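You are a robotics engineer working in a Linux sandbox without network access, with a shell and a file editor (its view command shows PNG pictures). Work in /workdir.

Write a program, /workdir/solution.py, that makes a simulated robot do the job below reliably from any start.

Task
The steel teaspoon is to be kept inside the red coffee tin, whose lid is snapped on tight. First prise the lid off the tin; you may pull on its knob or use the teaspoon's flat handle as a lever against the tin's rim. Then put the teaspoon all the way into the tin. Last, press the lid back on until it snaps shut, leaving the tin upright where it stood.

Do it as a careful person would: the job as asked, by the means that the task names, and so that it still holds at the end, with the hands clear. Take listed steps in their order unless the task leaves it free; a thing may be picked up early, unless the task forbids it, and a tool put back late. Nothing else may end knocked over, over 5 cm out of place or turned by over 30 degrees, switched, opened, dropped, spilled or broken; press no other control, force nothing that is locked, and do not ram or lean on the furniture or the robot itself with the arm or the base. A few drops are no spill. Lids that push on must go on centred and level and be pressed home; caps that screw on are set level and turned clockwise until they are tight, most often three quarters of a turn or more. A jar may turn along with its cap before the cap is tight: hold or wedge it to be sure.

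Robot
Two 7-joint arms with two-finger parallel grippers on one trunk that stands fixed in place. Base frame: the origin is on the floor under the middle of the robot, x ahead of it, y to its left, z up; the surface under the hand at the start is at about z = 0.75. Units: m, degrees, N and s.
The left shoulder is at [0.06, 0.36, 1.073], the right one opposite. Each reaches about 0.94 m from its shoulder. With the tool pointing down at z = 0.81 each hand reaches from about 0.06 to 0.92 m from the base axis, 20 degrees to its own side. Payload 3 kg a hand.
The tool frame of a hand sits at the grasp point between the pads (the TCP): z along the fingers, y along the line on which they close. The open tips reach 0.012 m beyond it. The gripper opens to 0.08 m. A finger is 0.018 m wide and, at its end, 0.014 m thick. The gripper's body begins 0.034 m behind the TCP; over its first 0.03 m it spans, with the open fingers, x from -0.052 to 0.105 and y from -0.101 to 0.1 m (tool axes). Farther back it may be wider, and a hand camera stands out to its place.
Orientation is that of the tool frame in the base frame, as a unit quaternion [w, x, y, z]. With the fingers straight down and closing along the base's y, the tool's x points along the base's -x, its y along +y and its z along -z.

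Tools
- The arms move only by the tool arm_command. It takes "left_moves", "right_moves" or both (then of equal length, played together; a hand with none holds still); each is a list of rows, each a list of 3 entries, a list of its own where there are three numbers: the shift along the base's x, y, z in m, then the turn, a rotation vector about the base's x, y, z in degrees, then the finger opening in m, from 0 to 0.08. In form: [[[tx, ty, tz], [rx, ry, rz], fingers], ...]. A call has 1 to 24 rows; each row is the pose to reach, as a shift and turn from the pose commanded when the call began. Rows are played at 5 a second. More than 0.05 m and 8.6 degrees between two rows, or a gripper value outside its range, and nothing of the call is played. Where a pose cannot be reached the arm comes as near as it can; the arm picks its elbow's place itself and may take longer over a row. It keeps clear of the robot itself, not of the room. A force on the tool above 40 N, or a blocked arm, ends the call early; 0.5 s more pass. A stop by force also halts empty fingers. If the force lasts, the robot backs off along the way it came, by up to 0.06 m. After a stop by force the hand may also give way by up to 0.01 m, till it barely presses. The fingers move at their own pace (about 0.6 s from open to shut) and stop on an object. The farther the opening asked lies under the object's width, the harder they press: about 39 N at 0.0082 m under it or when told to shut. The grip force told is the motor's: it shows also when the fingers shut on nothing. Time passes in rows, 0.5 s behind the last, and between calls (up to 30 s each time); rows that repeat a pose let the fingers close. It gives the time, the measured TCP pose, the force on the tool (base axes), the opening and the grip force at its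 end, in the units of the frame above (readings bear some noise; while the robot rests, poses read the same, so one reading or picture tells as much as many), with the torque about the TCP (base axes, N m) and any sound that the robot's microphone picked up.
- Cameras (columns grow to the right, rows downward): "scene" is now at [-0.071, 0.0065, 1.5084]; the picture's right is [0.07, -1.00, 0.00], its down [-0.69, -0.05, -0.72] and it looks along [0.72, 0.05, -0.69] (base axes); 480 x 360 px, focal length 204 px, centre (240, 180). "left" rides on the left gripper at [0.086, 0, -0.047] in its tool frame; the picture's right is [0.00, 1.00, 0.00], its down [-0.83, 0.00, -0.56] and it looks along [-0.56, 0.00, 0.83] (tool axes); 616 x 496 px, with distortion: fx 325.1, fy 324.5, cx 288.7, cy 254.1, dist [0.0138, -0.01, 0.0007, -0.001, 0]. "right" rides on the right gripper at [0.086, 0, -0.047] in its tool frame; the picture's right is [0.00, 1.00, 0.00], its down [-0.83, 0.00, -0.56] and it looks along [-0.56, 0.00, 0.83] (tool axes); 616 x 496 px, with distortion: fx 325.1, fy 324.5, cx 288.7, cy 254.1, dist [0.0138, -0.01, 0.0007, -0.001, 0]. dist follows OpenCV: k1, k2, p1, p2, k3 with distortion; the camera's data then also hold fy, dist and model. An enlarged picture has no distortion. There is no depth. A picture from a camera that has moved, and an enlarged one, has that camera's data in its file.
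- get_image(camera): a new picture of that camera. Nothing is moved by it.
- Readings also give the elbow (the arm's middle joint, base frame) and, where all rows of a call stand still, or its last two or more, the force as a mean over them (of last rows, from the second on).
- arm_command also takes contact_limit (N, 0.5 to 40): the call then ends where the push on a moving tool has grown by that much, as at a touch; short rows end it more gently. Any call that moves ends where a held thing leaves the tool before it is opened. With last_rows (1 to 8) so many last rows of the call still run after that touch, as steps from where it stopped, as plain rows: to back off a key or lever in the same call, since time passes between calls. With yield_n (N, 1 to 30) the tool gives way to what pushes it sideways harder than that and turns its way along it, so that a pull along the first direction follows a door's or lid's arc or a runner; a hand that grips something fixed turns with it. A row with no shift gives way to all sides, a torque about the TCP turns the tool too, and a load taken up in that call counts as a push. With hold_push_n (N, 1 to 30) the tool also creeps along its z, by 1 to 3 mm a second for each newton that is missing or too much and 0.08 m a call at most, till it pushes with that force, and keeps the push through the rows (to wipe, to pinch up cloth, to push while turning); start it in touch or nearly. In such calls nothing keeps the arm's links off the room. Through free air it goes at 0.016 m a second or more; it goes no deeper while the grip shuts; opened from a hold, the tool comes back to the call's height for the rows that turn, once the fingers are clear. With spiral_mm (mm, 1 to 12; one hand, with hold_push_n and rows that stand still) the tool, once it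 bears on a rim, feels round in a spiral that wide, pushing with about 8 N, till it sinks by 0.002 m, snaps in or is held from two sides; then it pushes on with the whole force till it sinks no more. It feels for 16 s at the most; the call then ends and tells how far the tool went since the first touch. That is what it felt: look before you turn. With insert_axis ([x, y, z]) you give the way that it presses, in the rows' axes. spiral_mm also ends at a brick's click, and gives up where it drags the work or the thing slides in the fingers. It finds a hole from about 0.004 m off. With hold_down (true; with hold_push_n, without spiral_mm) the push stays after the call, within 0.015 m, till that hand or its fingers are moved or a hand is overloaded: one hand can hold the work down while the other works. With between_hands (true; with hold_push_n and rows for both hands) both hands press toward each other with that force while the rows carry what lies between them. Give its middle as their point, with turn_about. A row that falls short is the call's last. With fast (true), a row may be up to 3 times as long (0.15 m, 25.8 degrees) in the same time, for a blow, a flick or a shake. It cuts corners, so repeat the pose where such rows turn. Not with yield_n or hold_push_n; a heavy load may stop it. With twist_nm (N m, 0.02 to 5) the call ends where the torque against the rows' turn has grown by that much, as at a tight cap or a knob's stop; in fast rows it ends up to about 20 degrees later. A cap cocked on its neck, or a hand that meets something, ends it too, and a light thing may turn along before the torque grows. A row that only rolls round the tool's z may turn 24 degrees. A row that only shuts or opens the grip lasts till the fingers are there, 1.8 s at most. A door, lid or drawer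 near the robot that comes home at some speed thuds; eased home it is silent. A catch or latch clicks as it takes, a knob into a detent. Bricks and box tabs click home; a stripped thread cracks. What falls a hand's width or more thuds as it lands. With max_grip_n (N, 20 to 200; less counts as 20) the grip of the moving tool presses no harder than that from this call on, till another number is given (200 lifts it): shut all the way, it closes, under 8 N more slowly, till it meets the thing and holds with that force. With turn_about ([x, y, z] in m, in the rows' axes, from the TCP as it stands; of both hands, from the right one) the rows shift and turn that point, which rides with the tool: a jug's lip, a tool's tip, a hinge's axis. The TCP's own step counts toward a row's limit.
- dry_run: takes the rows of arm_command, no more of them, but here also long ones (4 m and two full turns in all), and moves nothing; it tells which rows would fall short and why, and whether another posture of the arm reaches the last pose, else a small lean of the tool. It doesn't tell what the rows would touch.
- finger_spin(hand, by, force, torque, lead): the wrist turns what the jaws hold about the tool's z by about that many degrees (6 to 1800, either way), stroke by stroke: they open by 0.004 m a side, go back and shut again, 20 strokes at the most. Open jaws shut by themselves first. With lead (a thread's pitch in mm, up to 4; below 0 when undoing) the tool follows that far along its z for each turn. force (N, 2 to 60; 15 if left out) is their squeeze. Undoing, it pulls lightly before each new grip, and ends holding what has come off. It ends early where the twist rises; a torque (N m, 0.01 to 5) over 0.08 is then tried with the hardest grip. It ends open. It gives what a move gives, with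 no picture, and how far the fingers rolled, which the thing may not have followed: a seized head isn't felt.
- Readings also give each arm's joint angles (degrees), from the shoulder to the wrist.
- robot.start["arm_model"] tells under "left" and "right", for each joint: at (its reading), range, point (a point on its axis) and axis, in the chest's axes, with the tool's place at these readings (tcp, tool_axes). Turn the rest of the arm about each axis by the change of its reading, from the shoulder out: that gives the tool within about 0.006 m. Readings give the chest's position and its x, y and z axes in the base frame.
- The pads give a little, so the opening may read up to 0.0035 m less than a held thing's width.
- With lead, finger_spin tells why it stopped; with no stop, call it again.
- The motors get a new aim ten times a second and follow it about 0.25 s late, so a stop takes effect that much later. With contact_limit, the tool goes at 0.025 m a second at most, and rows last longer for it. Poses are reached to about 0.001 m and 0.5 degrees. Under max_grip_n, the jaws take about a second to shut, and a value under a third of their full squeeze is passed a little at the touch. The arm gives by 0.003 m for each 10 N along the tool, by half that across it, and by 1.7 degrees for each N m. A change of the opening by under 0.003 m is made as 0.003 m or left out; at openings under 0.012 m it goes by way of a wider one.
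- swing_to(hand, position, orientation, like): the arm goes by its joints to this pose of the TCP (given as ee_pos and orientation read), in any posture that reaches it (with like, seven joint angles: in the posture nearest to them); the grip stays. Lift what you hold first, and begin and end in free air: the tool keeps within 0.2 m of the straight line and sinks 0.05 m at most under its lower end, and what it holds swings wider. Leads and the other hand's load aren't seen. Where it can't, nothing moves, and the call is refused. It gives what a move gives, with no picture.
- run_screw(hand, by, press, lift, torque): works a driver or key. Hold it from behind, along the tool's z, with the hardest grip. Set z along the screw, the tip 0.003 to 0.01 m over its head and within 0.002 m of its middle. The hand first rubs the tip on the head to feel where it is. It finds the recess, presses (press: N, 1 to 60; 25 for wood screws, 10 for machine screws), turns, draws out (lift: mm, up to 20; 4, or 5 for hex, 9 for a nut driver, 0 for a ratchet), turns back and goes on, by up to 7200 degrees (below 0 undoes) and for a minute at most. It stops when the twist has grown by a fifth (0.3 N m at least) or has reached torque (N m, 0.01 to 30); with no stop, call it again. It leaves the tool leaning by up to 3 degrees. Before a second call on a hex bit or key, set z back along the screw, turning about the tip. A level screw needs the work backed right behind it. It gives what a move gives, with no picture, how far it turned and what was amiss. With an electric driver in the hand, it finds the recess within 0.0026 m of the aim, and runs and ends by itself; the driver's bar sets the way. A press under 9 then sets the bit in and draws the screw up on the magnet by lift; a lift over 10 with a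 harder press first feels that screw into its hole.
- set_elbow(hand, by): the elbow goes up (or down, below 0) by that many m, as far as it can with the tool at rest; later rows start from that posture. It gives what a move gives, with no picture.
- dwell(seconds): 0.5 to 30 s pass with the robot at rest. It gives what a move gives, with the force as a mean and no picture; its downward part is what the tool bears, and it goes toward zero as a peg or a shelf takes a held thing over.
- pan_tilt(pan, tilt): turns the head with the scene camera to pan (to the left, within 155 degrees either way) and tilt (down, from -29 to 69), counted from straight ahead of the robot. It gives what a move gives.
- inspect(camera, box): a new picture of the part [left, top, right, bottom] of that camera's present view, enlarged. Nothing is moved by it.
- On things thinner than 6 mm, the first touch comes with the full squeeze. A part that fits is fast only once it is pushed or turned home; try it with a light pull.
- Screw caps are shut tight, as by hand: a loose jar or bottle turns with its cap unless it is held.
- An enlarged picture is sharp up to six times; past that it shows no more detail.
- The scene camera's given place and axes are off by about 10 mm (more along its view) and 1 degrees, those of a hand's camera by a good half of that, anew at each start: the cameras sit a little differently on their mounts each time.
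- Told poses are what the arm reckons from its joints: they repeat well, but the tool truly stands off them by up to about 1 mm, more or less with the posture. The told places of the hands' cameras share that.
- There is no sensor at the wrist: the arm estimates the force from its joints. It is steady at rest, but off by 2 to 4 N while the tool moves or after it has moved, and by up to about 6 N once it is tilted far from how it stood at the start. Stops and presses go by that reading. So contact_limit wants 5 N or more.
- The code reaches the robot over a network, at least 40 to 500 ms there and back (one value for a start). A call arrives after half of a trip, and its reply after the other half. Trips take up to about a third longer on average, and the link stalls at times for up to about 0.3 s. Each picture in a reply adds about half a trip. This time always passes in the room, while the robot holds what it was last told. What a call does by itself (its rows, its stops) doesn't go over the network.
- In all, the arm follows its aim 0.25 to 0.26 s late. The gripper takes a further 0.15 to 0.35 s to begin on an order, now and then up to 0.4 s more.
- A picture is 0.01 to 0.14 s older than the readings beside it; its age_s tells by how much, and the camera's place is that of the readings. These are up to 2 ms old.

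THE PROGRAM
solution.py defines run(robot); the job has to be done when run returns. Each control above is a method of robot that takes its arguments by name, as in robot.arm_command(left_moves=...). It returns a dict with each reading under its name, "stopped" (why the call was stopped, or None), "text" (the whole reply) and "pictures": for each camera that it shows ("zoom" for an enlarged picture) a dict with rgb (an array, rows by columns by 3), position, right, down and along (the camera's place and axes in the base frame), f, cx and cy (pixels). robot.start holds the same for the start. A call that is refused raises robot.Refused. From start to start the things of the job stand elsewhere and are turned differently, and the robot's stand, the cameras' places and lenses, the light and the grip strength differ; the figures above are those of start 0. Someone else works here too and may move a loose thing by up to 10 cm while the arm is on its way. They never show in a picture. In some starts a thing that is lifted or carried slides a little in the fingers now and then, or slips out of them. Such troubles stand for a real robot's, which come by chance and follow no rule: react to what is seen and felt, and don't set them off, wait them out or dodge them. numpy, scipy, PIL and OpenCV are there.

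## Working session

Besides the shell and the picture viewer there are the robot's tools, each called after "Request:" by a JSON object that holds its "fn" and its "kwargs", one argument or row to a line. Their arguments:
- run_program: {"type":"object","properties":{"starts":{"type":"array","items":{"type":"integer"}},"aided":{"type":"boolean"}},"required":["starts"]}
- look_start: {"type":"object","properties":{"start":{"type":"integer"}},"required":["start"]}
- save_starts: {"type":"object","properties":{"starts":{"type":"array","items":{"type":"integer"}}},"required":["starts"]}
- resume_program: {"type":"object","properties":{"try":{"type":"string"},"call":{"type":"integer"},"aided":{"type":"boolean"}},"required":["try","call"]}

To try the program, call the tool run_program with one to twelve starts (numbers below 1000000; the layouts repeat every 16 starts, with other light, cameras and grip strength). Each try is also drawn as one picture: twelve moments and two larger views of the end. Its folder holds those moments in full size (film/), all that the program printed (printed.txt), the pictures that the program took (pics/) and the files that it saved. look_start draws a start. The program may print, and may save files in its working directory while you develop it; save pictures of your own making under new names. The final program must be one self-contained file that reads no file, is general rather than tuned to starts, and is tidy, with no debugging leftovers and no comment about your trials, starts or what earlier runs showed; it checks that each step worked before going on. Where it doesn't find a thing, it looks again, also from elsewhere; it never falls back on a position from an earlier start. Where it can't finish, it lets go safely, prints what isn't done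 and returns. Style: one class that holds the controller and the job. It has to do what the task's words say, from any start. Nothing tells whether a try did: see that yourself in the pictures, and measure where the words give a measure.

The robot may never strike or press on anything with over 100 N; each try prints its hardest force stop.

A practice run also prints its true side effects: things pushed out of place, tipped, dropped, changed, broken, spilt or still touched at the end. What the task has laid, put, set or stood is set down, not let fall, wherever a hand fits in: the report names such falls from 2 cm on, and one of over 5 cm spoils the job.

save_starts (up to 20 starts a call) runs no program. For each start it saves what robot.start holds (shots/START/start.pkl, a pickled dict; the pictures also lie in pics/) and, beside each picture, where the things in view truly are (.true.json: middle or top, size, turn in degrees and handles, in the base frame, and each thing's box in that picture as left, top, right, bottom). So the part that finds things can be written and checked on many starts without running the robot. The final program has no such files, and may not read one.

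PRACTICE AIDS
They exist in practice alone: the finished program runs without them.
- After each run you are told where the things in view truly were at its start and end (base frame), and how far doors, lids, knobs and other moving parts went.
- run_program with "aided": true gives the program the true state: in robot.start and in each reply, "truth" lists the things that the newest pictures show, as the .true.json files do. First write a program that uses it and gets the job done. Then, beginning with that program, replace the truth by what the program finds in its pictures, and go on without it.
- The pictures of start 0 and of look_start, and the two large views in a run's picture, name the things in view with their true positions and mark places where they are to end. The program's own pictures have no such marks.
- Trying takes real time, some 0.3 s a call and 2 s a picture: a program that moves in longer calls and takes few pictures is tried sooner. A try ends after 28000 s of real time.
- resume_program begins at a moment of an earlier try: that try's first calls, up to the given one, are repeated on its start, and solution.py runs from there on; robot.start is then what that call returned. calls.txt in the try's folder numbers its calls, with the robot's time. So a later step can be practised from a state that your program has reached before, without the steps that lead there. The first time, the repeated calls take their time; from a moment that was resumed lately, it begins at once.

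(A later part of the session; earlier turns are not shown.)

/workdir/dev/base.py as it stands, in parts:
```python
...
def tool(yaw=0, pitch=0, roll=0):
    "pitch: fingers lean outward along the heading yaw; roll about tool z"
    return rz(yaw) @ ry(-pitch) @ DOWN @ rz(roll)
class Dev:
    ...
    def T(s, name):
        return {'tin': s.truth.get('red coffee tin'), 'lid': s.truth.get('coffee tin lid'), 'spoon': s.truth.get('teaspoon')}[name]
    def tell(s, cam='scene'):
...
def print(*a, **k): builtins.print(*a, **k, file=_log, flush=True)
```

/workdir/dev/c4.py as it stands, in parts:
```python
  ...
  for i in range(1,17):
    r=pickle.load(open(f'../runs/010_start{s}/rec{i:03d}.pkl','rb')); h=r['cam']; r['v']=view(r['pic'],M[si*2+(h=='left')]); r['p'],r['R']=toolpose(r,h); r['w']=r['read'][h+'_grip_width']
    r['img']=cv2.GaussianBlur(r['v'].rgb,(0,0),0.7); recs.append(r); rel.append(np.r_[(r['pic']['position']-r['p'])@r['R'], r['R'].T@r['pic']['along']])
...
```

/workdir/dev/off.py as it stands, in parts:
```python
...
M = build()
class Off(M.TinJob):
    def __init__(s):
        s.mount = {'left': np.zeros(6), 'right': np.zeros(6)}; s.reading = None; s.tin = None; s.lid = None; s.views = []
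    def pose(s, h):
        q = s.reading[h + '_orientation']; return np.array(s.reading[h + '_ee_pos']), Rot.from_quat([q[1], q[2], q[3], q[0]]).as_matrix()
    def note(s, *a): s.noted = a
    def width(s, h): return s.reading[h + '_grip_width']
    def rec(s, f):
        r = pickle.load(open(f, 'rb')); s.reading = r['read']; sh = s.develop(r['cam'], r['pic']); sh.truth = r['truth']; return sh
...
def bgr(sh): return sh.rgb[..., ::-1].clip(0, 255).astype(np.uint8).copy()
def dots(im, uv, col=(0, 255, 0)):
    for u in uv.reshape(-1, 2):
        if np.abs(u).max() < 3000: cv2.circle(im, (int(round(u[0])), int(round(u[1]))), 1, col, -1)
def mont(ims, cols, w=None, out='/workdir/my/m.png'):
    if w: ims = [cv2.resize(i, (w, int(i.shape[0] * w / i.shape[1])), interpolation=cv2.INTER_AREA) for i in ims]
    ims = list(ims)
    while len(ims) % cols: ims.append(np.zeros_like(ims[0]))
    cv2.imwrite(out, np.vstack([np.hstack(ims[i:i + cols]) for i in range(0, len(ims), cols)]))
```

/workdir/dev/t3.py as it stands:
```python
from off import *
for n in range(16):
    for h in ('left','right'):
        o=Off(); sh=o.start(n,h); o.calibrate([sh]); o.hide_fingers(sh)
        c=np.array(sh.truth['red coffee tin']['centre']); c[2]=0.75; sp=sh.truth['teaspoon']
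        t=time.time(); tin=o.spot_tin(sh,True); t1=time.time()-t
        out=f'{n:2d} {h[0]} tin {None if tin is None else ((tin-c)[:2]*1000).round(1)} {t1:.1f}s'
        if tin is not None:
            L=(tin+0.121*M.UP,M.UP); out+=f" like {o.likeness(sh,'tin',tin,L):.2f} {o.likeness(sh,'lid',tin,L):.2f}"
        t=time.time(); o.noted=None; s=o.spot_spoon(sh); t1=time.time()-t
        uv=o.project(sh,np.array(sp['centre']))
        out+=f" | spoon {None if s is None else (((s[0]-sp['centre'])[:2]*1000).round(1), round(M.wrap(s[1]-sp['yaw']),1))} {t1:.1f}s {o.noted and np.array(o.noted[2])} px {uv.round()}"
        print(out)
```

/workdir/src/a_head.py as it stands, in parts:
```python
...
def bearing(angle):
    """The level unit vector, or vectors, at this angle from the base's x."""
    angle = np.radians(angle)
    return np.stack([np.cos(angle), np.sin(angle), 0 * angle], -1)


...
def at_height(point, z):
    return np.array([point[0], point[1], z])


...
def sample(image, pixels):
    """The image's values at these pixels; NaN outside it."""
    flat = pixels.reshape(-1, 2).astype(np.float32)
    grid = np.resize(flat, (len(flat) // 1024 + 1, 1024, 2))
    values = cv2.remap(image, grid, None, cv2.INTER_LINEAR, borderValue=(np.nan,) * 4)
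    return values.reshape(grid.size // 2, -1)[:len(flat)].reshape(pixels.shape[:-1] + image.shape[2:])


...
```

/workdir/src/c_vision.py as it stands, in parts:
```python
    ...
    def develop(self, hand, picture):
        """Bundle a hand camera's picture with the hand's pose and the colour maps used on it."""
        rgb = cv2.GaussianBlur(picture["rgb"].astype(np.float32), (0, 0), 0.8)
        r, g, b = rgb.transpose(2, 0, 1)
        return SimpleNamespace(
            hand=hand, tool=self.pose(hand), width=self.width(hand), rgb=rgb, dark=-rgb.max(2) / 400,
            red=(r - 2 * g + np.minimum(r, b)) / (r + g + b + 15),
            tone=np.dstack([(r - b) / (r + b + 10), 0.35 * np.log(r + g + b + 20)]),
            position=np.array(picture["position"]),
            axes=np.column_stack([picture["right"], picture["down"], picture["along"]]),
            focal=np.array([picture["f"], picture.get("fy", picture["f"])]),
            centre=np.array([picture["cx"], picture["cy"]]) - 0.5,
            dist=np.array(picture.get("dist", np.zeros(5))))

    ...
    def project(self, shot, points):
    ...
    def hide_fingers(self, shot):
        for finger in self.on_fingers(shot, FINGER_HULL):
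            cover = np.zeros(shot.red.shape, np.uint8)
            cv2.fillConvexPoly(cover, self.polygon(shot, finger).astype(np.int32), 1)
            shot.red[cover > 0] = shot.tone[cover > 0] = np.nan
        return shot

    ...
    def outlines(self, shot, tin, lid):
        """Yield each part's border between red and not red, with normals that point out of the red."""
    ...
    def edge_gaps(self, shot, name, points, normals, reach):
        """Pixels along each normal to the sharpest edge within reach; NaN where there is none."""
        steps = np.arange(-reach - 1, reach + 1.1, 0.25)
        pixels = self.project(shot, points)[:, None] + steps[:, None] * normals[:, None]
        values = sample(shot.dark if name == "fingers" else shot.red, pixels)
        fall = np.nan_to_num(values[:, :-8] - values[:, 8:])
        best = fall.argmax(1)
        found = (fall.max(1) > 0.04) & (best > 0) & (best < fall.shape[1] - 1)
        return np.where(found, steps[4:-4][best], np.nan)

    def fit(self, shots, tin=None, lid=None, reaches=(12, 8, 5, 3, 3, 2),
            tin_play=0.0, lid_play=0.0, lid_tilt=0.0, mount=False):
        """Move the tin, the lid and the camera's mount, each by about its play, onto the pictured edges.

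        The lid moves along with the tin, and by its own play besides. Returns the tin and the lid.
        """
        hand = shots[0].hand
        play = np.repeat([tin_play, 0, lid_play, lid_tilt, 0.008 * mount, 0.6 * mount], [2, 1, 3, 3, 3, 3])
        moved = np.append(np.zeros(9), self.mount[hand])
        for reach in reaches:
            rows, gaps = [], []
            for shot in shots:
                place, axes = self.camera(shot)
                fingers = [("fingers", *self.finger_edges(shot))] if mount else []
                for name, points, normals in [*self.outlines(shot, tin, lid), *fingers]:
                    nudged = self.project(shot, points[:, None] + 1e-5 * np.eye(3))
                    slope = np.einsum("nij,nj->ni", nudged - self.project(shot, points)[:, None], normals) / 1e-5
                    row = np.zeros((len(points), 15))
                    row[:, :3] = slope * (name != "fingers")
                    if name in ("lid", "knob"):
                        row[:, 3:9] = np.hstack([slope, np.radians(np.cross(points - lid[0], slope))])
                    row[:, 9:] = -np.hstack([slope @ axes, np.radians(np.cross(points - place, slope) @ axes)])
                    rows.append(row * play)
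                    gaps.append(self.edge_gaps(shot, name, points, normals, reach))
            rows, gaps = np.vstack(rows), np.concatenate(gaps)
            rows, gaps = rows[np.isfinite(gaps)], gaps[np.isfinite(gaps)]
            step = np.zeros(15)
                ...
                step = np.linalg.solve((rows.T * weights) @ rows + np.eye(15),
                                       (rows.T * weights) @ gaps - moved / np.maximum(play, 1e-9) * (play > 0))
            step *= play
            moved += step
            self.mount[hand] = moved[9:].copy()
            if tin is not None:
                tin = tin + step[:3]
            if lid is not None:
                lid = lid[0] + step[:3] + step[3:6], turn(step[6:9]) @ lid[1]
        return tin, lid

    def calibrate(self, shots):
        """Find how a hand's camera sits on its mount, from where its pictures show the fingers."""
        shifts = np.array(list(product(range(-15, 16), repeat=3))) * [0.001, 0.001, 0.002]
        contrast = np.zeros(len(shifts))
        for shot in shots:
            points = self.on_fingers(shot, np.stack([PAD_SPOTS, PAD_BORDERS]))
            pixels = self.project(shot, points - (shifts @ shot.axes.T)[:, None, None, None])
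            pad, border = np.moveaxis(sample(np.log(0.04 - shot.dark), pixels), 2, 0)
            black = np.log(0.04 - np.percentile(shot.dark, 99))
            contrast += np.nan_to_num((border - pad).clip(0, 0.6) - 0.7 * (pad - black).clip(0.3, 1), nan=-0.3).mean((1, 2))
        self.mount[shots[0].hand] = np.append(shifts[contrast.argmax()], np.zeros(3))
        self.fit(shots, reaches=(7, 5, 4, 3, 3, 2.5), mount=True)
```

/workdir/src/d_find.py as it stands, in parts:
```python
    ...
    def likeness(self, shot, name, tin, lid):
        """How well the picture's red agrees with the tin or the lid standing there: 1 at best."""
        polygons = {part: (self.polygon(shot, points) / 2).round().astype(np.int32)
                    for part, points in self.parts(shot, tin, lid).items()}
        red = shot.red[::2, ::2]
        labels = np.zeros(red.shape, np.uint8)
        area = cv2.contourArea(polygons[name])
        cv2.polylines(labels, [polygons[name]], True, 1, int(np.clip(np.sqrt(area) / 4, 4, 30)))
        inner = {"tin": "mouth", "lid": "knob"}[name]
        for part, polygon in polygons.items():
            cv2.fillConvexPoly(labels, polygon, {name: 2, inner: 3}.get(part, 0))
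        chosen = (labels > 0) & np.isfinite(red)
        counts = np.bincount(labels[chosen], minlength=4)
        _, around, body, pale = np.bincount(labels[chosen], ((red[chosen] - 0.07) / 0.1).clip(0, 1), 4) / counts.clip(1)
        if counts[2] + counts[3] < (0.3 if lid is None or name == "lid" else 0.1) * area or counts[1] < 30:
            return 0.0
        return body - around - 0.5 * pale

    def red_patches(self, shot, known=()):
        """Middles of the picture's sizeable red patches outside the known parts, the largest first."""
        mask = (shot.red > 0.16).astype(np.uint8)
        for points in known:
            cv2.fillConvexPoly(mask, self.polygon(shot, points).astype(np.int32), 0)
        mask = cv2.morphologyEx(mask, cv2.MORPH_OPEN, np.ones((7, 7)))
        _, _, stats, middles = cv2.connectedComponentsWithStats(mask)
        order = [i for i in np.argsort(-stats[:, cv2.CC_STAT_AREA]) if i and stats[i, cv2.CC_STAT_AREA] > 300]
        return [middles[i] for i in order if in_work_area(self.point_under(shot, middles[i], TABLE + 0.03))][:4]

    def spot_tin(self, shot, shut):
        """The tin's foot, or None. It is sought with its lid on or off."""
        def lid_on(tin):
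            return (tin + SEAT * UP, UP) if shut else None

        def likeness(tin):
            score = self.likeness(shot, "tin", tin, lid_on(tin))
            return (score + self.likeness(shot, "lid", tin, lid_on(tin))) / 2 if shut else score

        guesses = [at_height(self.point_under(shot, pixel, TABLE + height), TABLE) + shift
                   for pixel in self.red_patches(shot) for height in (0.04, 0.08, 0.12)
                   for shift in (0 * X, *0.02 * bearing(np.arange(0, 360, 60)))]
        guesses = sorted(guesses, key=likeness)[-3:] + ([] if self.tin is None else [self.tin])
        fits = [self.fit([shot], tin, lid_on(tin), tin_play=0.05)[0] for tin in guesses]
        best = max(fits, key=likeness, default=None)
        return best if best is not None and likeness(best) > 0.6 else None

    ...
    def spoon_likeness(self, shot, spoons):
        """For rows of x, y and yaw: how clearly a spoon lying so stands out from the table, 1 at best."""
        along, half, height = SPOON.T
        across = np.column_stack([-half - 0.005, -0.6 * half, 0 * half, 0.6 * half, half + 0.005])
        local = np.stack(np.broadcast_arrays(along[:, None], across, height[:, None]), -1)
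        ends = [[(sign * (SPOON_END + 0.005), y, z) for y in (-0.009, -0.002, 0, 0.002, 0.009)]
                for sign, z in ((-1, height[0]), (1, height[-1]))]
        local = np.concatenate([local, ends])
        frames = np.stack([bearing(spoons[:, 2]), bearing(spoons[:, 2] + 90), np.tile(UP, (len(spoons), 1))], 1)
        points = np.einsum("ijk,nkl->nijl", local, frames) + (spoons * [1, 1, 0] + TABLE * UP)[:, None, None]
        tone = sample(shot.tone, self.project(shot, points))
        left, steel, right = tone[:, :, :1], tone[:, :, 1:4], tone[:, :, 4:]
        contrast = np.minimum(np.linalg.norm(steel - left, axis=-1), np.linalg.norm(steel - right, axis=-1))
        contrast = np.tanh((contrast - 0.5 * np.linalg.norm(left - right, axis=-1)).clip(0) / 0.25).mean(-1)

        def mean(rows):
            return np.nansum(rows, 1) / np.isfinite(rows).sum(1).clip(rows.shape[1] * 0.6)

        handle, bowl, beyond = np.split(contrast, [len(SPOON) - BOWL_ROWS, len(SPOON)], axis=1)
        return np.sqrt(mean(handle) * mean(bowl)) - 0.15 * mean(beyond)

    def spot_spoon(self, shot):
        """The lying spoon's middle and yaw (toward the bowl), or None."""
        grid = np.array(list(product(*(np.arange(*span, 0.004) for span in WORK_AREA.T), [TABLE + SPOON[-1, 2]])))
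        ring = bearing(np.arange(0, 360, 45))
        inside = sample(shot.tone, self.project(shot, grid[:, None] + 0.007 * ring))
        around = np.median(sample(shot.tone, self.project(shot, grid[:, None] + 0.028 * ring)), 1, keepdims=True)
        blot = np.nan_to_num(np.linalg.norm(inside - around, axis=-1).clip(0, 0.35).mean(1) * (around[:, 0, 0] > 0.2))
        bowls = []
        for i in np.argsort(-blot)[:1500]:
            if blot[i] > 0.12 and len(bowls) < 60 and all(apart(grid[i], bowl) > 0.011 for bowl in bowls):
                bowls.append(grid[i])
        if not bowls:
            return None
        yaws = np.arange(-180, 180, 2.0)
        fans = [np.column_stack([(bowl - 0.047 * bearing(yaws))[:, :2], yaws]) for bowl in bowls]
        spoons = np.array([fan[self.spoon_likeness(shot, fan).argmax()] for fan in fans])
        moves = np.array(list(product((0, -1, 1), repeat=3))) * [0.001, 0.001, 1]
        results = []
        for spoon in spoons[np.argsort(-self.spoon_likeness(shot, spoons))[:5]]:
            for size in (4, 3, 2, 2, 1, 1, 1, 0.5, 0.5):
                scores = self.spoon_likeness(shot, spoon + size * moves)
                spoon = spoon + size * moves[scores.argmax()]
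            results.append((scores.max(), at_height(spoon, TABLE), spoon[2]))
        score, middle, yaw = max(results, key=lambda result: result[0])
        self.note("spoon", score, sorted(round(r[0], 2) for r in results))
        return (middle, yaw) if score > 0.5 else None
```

View /workdir/my/m.png

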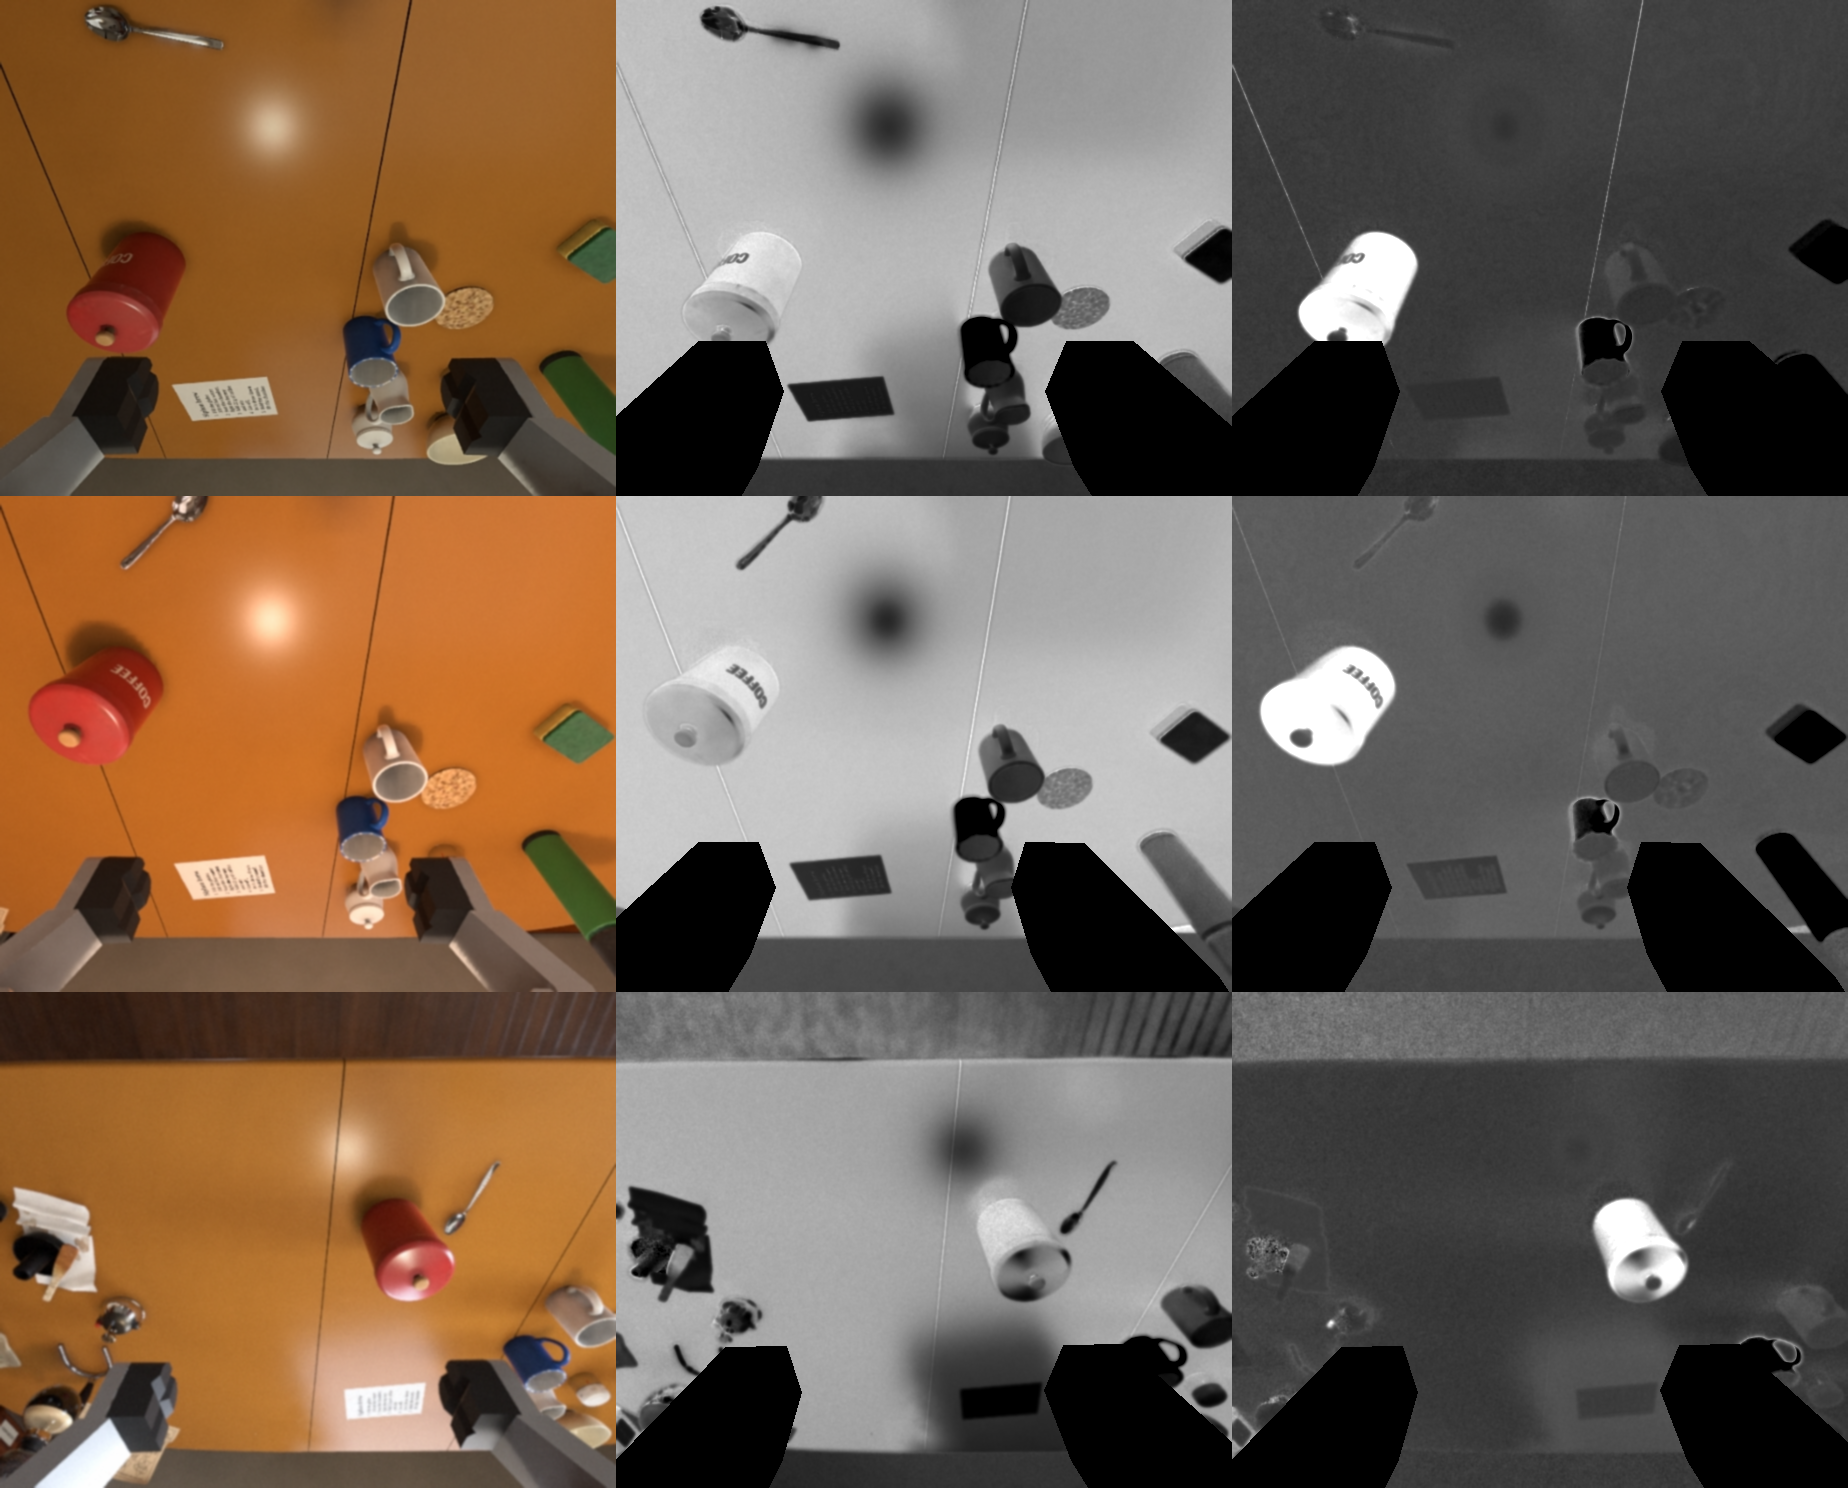

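```bash
cd /workdir && python3 - <<'E'
p='src/c_vision.py'; s=open(p).read()
a=s.index('        rgb = cv2.GaussianBlur'); b=s.index('            position=np.array(picture["position"])')
s=s[:a]+'''        r, g, b = cv2.GaussianBlur(picture["rgb"].astype(np.float32), (0, 0), 0.8).transpose(2, 0, 1)
        red = (r - 2 * g + np.minimum(r, b)) / (r + g + b + 15)
        warm = (r - b) / (r + b + 10)
        light = np.maximum(np.maximum(r, g), b)
        table_red, table_warm, table_light = self.table_colour.setdefault(
            hand, [np.median(values[100:350]) for values in (red, warm, light)])
        return SimpleNamespace(
            hand=hand, tool=self.pose(hand), width=self.width(hand),
            red=red - table_red, warm=warm / table_warm, light=light / table_light,
'''+s[b:]
s=s.replace("shot.tone[cover > 0]","shot.warm[cover > 0]")
s=s.replace('values = sample(shot.dark if name == "fingers" else shot.red, pixels)','values = sample(shot.light, pixels) * -0.4 if name == "fingers" else sample(shot.red, pixels)')
s=s.replace("np.log(0.04 - shot.dark)","np.log(shot.light + 0.1)").replace("np.log(0.04 - np.percentile(shot.dark, 99))","np.log(np.percentile(shot.light, 1) + 0.1)")
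open(p,'w').write(s)
p='src/d_find.py'; s=open(p).read()
s=s.replace("((red[chosen] - 0.07) / 0.1)","((red[chosen] - 0.05) / 0.1)").replace("return body - around - 0.5 * pale","return body - around - max(pale - 0.5, 0)").replace("shot.red > 0.16","shot.red > 0.14")
a=s.index('        tone = sample(shot.tone'); b=s.index('        def mean(rows)')
s=s[:a]+'''        warm = sample(shot.warm, self.project(shot, points))
        table = np.minimum(warm[..., :1], warm[..., 4:])
        contrast = ((table - warm[..., 1:4]) / (0.55 * np.maximum(table, 0.5))).clip(0, 1).mean(-1)

'''+s[b:]
a=s.index('        ring = bearing'); b=s.index('        bowls = []')
s=s[:a]+'''        ring = bearing(np.arange(0, 360, 45))
        around = np.sort(np.nan_to_num(sample(shot.warm, self.project(shot, grid[:, None] + 0.028 * ring))))[:, 3:4]
        blot = np.nan_to_num(around - sample(shot.warm, self.project(shot, grid[:, None] + 0.007 * ring))).clip(0, 0.6).mean(1)
'''+s[b:]
s=s.replace("blot[i] > 0.12","blot[i] > 0.15")
open(p,'w').write(s)
p='dev/off.py'; s=open(p).read()
s=s.replace("s.views = []","s.views = []; s.table_colour = {}")
s=s.replace("    def width(s, h)","    def develop(s, h, pic):\n        sh = super().develop(h, pic); sh.rgb = pic['rgb']; return sh\n    def width(s, h)")
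open(p,'w').write(s)
E
cd dev; python3 t3.py | sed 's/np.float64//; s/array//'
```

```text
 0 l tin None 0.1s | spoon (([-0. , -0.1]), (3.0)) 0.4s [0.46 0.82 0.86 0.86 0.86] px [249. 326.]
 0 r tin [0.9 4.9] 0.1s like 0.95 0.71 | spoon (([-0.6,  2.6]), (1.0)) 0.3s [0.69 0.7  0.84 0.84 0.84] px [495. 293.]
 1 l tin [ 1.2 -0.3] 0.1s like 0.94 0.97 | spoon (([-0.7, -1.3]), (0.5)) 0.3s [0.71 0.71 0.95 0.95 0.95] px [175. 144.]
 1 r tin [4.3 3. ] 0.1s like 0.95 0.98 | spoon (([1.9, 0.5]), (0.0)) 0.3s [0.61 0.64 0.66 1.   1.  ] px [492.  78.]
 2 l tin [3.  1.3] 0.1s like 0.97 0.97 | spoon (([2.9, 0.5]), (1.5)) 0.3s [0.55 0.93 0.93 0.93 0.93] px [225. 145.]
 2 r tin [5.  1.3] 0.1s like 0.96 0.85 | spoon (([ 2.8, -0.5]), (2.0)) 0.3s [0.58 0.59 0.98 0.98 0.98] px [514. 141.]
 3 l tin [-2.1 -2. ] 0.1s like 0.94 0.98 | spoon (([-3.6, -0.9]), (-1.0)) 0.3s [0.68 0.83 0.95 0.95 0.95] px [143. 173.]
 3 r tin [1.9 2.3] 0.1s like 0.95 0.85 | spoon (([-0.6,  0.6]), (0.5)) 0.3s [0.73 0.73 0.74 0.97 0.97] px [470. 207.]
 4 l tin [-1.4  3.7] 0.1s like 0.93 0.95 | spoon (([-1.8,  0.5]), (-1.0)) 0.3s [0.62 0.62 0.97 0.97 0.97] px [201. 161.]
 4 r tin [-1.4 -2. ] 0.1s like 0.96 0.85 | spoon None 0.3s [0.31 0.33 0.4  0.44 0.46] px [638. 100.]
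 5 l tin [-1.4  1.3] 0.1s like 0.94 0.98 | spoon (([-2. , -0.5]), (-0.5)) 0.3s [0.57 0.62 0.66 0.99 0.99] px [155.  35.]
 5 r tin [7.4 2.2] 0.1s like 0.94 0.89 | spoon (([2.5, 2. ]), (0.5)) 0.3s [0.55 0.81 0.95 0.95 0.95] px [515. 156.]
 6 l tin None 0.1s | spoon (([ 1.1, -0.5]), (0.0)) 0.3s [0.62 0.62 1.   1.   1.  ] px [207. 175.]
 6 r tin [-2.8  3.3] 0.1s like 0.96 0.91 | spoon (([-5.3,  2.5]), (0.0)) 0.3s [0.6  0.99 0.99 0.99 0.99] px [575.  49.]
 7 l tin [1.7 1.7] 0.1s like 0.92 0.97 | spoon (([ 1.6, -1.7]), (0.0)) 0.3s [0.57 0.69 0.9  0.92 0.92] px [225. 184.]
 7 r tin [ 1.4 -1.7] 0.1s like 0.93 0.80 | spoon (([ 1.1, -5.6]), (1.0)) 0.3s [0.64 0.65 0.99 0.99 0.99] px [502. 233.]
 8 l tin [3.8 2.8] 0.1s like 0.95 0.96 | spoon (([-0.1,  2.5]), (1.0)) 0.3s [0.61 0.93 0.93 0.93 0.93] px [323. 250.]
 8 r tin [7.5 3.2] 0.1s like 0.95 0.96 | spoon (([ 269.2, -843.1]), (-150.5)) 0.3s [0.37 0.44 0.49 0.54 0.55] px [619. 242.]
 9 l tin [0.6 3.6] 0.1s like 0.94 0.96 | spoon (([-2.4,  0.8]), (1.0)) 0.3s [0.67 0.82 0.82 1.   1.  ] px [214. 189.]
 9 r tin [ 0.9 -3.5] 0.1s like 0.95 0.89 | spoon (([ 1.9, -4.6]), (0.0)) 0.3s [0.64 0.64 0.99 0.99 0.99] px [539. 122.]
10 l tin [4.5 1.9] 0.1s like 0.98 0.98 | spoon (([1.7, 2.1]), (0.0)) 0.3s [0.57 0.97 0.99 0.99 0.99] px [236. 121.]
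10 r tin [ 1.8 -0.6] 0.1s like 0.95 0.79 | spoon (([-0.6, -1.2]), (-1.0)) 0.3s [0.61 0.99 0.99 0.99 0.99] px [510. 188.]
11 l tin [-4.5  0.5] 0.1s like 0.90 0.98 | spoon (([-6.4,  3.9]), (-175.5)) 0.3s [0.59 0.6  0.61 0.69 0.69] px [162.  39.]
11 r tin [-0.1 -1.9] 0.1s like 0.95 0.88 | spoon None 0.3s [0.31 0.4  0.4  0.4  0.4 ] px [585.  -7.]
12 l tin None 0.2s | spoon (([-1. ,  2.9]), (-2.5)) 0.3s [0.75 0.81 0.81 0.81 0.81] px [255.  15.]
12 r tin [3.8 0.5] 0.1s like 0.92 0.90 | spoon (([3. , 0.7]), (-0.5)) 0.3s [0.37 0.41 0.71 0.71 0.71] px [610. 148.]
13 l tin [ 2.4 -5.1] 0.1s like 0.97 0.97 | spoon (([ 0.8, -2.1]), (-1.5)) 0.3s [0.62 0.63 0.67 0.93 0.93] px [243. 199.]
13 r tin [ 1.3 -1.3] 0.1s like 0.95 0.93 | spoon (([ 0., -2.]), (0.5)) 0.2s [0.49 0.66 0.94 0.94 0.94] px [495. 181.]
14 l tin [3.1 1. ] 0.1s like 0.96 0.96 | spoon (([2.5, 0.4]), (2.5)) 0.3s [0.58 0.67 0.92 0.92 0.92] px [261. 219.]
14 r tin [2.1 3. ] 0.1s like 0.95 0.96 | spoon None 0.3s [0.44 0.49 0.49 0.5  0.5 ] px [606. 165.]
15 l tin [-1.6  1.7] 0.1s like 0.95 0.97 | spoon (([-1. , -0.5]), (-1.0)) 0.3s [0.56 0.61 0.98 0.98 0.98] px [259.  82.]
15 r tin [ 0.9 -1.2] 0.1s like 0.97 0.89 | spoon (([ 549.4, -716.3]), (71.0)) 0.3s [0.41 0.44 0.45 0.58 0.63] px [626.  53.]
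```

```bash
cd /workdir && python3 - <<'E'
p='src/c_vision.py'; s=open(p).read()
s=s.replace('''        The lid moves along with the tin, and by its own play besides. Returns the tin and the lid.
        """
        hand = shots[0].hand
''','''        While the tin is shut its lid moves along with it. Returns the tin and the lid.
        """
        hand = shots[0].hand
''')
s=s.replace('''row[:, :3] = slope * (name != "fingers")''','''row[:, :3] = slope * (name in ("tin", "mouth") or (self.shut and name != "fingers"))''')
s=s.replace("lid = lid[0] + step[:3] + step[3:6],","lid = lid[0] + self.shut * step[:3] + step[3:6],")
open(p,'w').write(s)
p='src/d_find.py'; s=open(p).read()
a=s.index('    def spot_tin'); b=s.index('        guesses = [at_height(self.point_under')
s=s[:a]+'''    def spot_tin(self, shot):
        """The tin's foot, or None."""
        def lid_on(tin):
            return (tin + SEAT * UP, UP) if self.shut else self.lid

        def likeness(tin):
            return np.mean([self.likeness(shot, name, tin, lid_on(tin)) for name in ["tin"] + ["lid"] * self.shut])

'''+s[b:]
s=s.replace("score > 0.5 else","score > 0.75 else")
open(p,'w').write(s)
p='dev/off.py'; s=open(p).read()
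s=s.replace("s.views = []","s.shut = True; s.views = []")
open(p,'w').write(s)
E
cat > dev/t5.py <<'E'
from off import *
ims=[]
for s in (7,11,15,12):
    o=Off(); sh=[o.rec(f'../runs/010_start{s}/rec{i:03d}.pkl') for i in (1,2,5,6)]
    o.calibrate(sh[:2]); c=np.array(sh[0].truth['red coffee tin']['centre']); c[2]=0.75
    for joint in (0,1):
      o.shut=True
      if joint: o.fit([o.hide_fingers(x) for x in sh],c,(c+0.121*M.UP,M.UP),tin_play=0.05,mount=True)
      o.shut=False
      for i in range(17,21):
        x=o.hide_fingers(o.rec(f'../runs/010_start{s}/rec{i:03d}.pkl')); T=x.truth
        t=np.array(T['red coffee tin']['centre']); t[2]=0.75; l=np.array(T['coffee tin lid']['centre'])-[0,0,0.022]
        tin,lid=o.fit([x],t+[0.002,0.001,0],(x.tool[0]-0.0425*M.UP+[0.001,-0.001,0.001],M.UP),tin_play=0.005,lid_play=0.002,lid_tilt=3)
        print(s,joint,i,'tin',((tin-t)*1000)[:2].round(1),'lid',((lid[0]-l)*1000).round(1),'rel',((lid[0]-l-tin+t)*1000)[:2].round(1),'tilt',np.degrees(lid[1][:2]).round(1),T['coffee tin lid']['tilt'],f"{o.likeness(x,'tin',tin,lid):.2f} {o.likeness(x,'lid',tin,lid):.2f}")
        if i==17 and joint:
            im=bgr(x)
            for n,P,N in o.outlines(x,tin,lid):
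                g=o.edge_gaps(x,n,P,N,3); uv=o.project(x,P); dots(im,uv[np.isfinite(g)]); dots(im,uv[np.isnan(g)],(255,0,0))
            ims.append(im)
mont(ims,2)
E
cd dev; python3 t5.py
```

```text
7 0 17 tin [0.7 0.4] lid [0.5 0.7 0.2] rel [-0.2  0.3] tilt [0.5 0.3] 0 0.77 0.97
7 0 18 tin [0.6 1.6] lid [ 1.   1.2 -0.1] rel [ 0.4 -0.4] tilt [0.7 0.3] 0 0.64 0.97
7 0 19 tin [0.8 0.2] lid [1.  0.5 0.1] rel [0.1 0.3] tilt [0.6 0.3] 0 0.92 0.96
7 0 20 tin [0.4 0.7] lid [ 1.3  0.4 -0.8] rel [ 0.9 -0.3] tilt [0.6 0.2] 0 0.90 0.96
7 1 17 tin [0.5 0.4] lid [0.3 0.6 0.3] rel [-0.2  0.2] tilt [0.6 0.2] 0 0.78 0.97
7 1 18 tin [0.4 1.6] lid [0.8 1.1 0.1] rel [ 0.4 -0.5] tilt [0.8 0.4] 0 0.65 0.97
7 1 19 tin [0.6 0.3] lid [0.7 0.4 0.2] rel [0.1 0.2] tilt [0.7 0.3] 0 0.92 0.96
7 1 20 tin [0.1 0.7] lid [ 1.1  0.3 -0.6] rel [ 1.  -0.4] tilt [0.7 0.2] 0 0.90 0.96
11 0 17 tin [0.1 0. ] lid [0.3 0.1 0.6] rel [0.1 0.1] tilt [0.4 0.2] 0 0.51 0.97
11 0 18 tin [-0.1  0.3] lid [0.1 0.2 0.4] rel [ 0.1 -0.1] tilt [0.5 0.1] 0 0.49 0.97
11 0 19 tin [0.2 0.4] lid [-0.1 -0.3 -0.1] rel [-0.3 -0.7] tilt [0.2 0.4] 0 0.52 0.97
11 0 20 tin [-0.1  0.5] lid [ 0.4 -0.2 -0.2] rel [ 0.6 -0.7] tilt [0.3 0.3] 0 0.81 0.97
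11 1 17 tin [ 0.5 -0.1] lid [0.6 0.2 0.7] rel [0.  0.2] tilt [0.  0.2] 0 0.50 0.97
11 1 18 tin [0.3 0.3] lid [0.3 0.3 0.6] rel [0.  0.1] tilt [0.1 0.1] 0 0.49 0.97
11 1 19 tin [0.8 0.1] lid [ 0.2 -0.2  0. ] rel [-0.7 -0.3] tilt [-0.2  0.4] 0 0.51 0.97
11 1 20 tin [0.2 0.6] lid [ 0.7 -0.2 -0. ] rel [ 0.4 -0.7] tilt [-0.   0.3] 0 0.80 0.97
15 0 17 tin [ 0.4 -0.1] lid [0.2 0.3 1. ] rel [-0.2  0.4] tilt [0.3 0.3] 0 0.59 0.95
15 0 18 tin [ 0.4 -0.4] lid [ 1.  -0.3  0.1] rel [0.5 0.1] tilt [0.2 0.1] 0 0.65 0.95
15 0 19 tin [ 0.5 -0.2] lid [0.6 0.  0.9] rel [0.1 0.2] tilt [0.1 0.4] 0 0.76 0.95
15 0 20 tin [ 0.4 -0.3] lid [ 0.2 -0.2  1. ] rel [-0.3  0.1] tilt [0.1 0.3] 0 0.89 0.95
15 1 17 tin [0.7 0.8] lid [0.6 1.2 0.9] rel [-0.1  0.4] tilt [0.3 0.2] 0 0.59 0.96
15 1 18 tin [0.7 0.5] lid [ 1.2  0.6 -0.1] rel [0.6 0.2] tilt [0.2 0.1] 0 0.65 0.95
15 1 19 tin [0.7 0.7] lid [0.9 0.9 0.8] rel [0.1 0.2] tilt [0.3 0.4] 0 0.74 0.95
15 1 20 tin [0.8 0.3] lid [0.4 0.7 0.8] rel [-0.3  0.3] tilt [0.3 0.2] 0 0.88 0.95
12 0 17 tin [1.5 0.4] lid [1.  0.3 0.5] rel [-0.6 -0. ] tilt [0.3 0.1] 0 0.85 0.97
12 0 18 tin [1.5 0.2] lid [1.1 0.5 0.7] rel [-0.4  0.3] tilt [ 0.4 -0.1] 0 0.87 0.97
12 0 19 tin [0.7 0.1] lid [1.1 0.1 0.4] rel [0.5 0. ] tilt [0.2 0.1] 0 0.91 0.96
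12 0 20 tin [ 1.3 -0.1] lid [ 0.7 -0.4 -0.2] rel [-0.6 -0.3] tilt [0.3 0.1] 0 0.90 0.96
12 1 17 tin [1.1 0.7] lid [0.9 0.5 0. ] rel [-0.3 -0.2] tilt [0.6 0.2] 0 0.87 0.97
12 1 18 tin [1.1 0.5] lid [1.  0.7 0.2] rel [-0.1  0.2] tilt [ 0.8 -0. ] 0 0.87 0.97
12 1 19 tin [0.1 0.4] lid [ 1.   0.3 -0.1] rel [ 0.9 -0.2] tilt [0.7 0.2] 0 0.93 0.97
12 1 20 tin [0.9 0.1] lid [ 0.6 -0.2 -0.7] rel [-0.3 -0.4] tilt [0.5 0.1] 0 0.91 0.97
```

View /workdir/my/m.png

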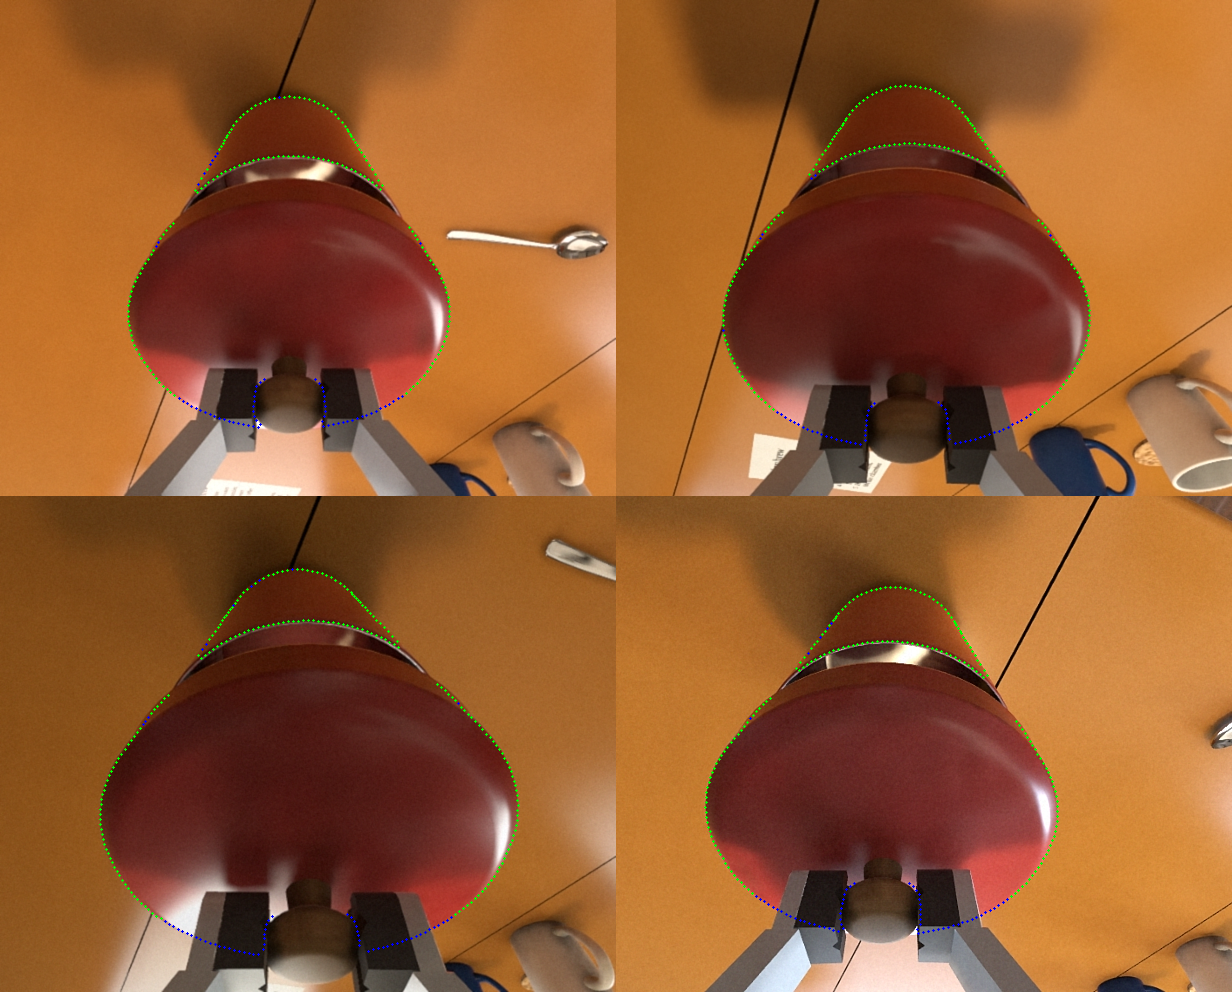

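```bash
cd /workdir && grep -h -i "heard" runs/009_start*/log.txt runs/010*/log.txt | sort | uniq -c | sort -rn | cut -c1-220 | head; grep -h "STOP" runs/0*/log.txt | sed 's/.*STOP//' | sort | uniq -c; cat runs/010_start7/printed.txt | head -30; grep -E "grip|touch|press" runs/009_start0/log.txt | cut -c1-200
```

```text
     21       heard: pop
     20       heard: snap
      3       heard: thud
      7 :stopped in row 10 (right hand): the force on the tool changed by as mu
      4 :stopped in row 11 (right hand): the force on the tool changed by as mu
     17 :stopped in row 12 (right hand): the force on the tool changed by as mu
     10 :stopped in row 15 (right hand): the force on the tool changed by as mu
      1 :stopped in row 3 (right hand): the force on the tool changed by as muc
      1 :stopped in row 5 (right hand): the force on the tool changed by as muc
      5 :stopped in row 6 (right hand): the force on the tool changed by as muc
      2 :stopped in row 6 (right hand): the held thing left the tool; the comma
      1 :stopped in row 7 (left hand): the held thing left the tool; the comman
      2 :stopped in row 8 (right hand): the held thing left the tool; the comma
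      1 :stopped in row 9 (right hand): the force on the tool changed by as muc
grip           t=7.3 r p=[ 0.8435 -0.0329  0.9133] F=[ 0.3  0.9 -0.1] M=[-0.09  0.11 -0.11] w=0.0192 gf=39.0 
grip           t=33.8 l p=[0.8027 0.1921 0.7657] F=[-0.5 -0.1 -0.3] M=[ 0.02 -0.01  0.2 ] w=0.0053 gf=38.8 
grip           t=49.4 r p=[ 0.5194 -0.0556  1.0034] F=[ 1.9 -2.6  1.1] M=[-0.66  0.16  0.29] w=0.0023 gf=38.6 
touch          t=70.2 r p=[ 0.8267 -0.0403  0.8789] F=[0.  2.8 3.4] M=[-0.29  0.11 -0.17] w=0.002 gf=39.0 STOP:stopped in row 11 (right hand): the force on the tool changed by as mu
grip           t=83.7 r p=[ 0.6004 -0.329   0.792 ] F=[1.  1.9 0.3] M=[-0.19  0.07 -0.03] w=0.0192 gf=39.3 
press          t=94.1 r p=[ 0.8445 -0.0335  0.9131] F=[0.7 0.9 0.8] M=[-0.17  0.26 -0.07] w=0.0192 gf=39.3 STOP:stopped in row 10 (right hand): the force on the tool changed by as mu
press          t=103.8 r p=[ 0.8438 -0.032   0.9297] F=[0.9 0.5 3.4] M=[-0.12  0.24  0.01] w=0.0 gf=26.6 STOP:stopped in row 12 (right hand): the force on the tool changed by as mu
```

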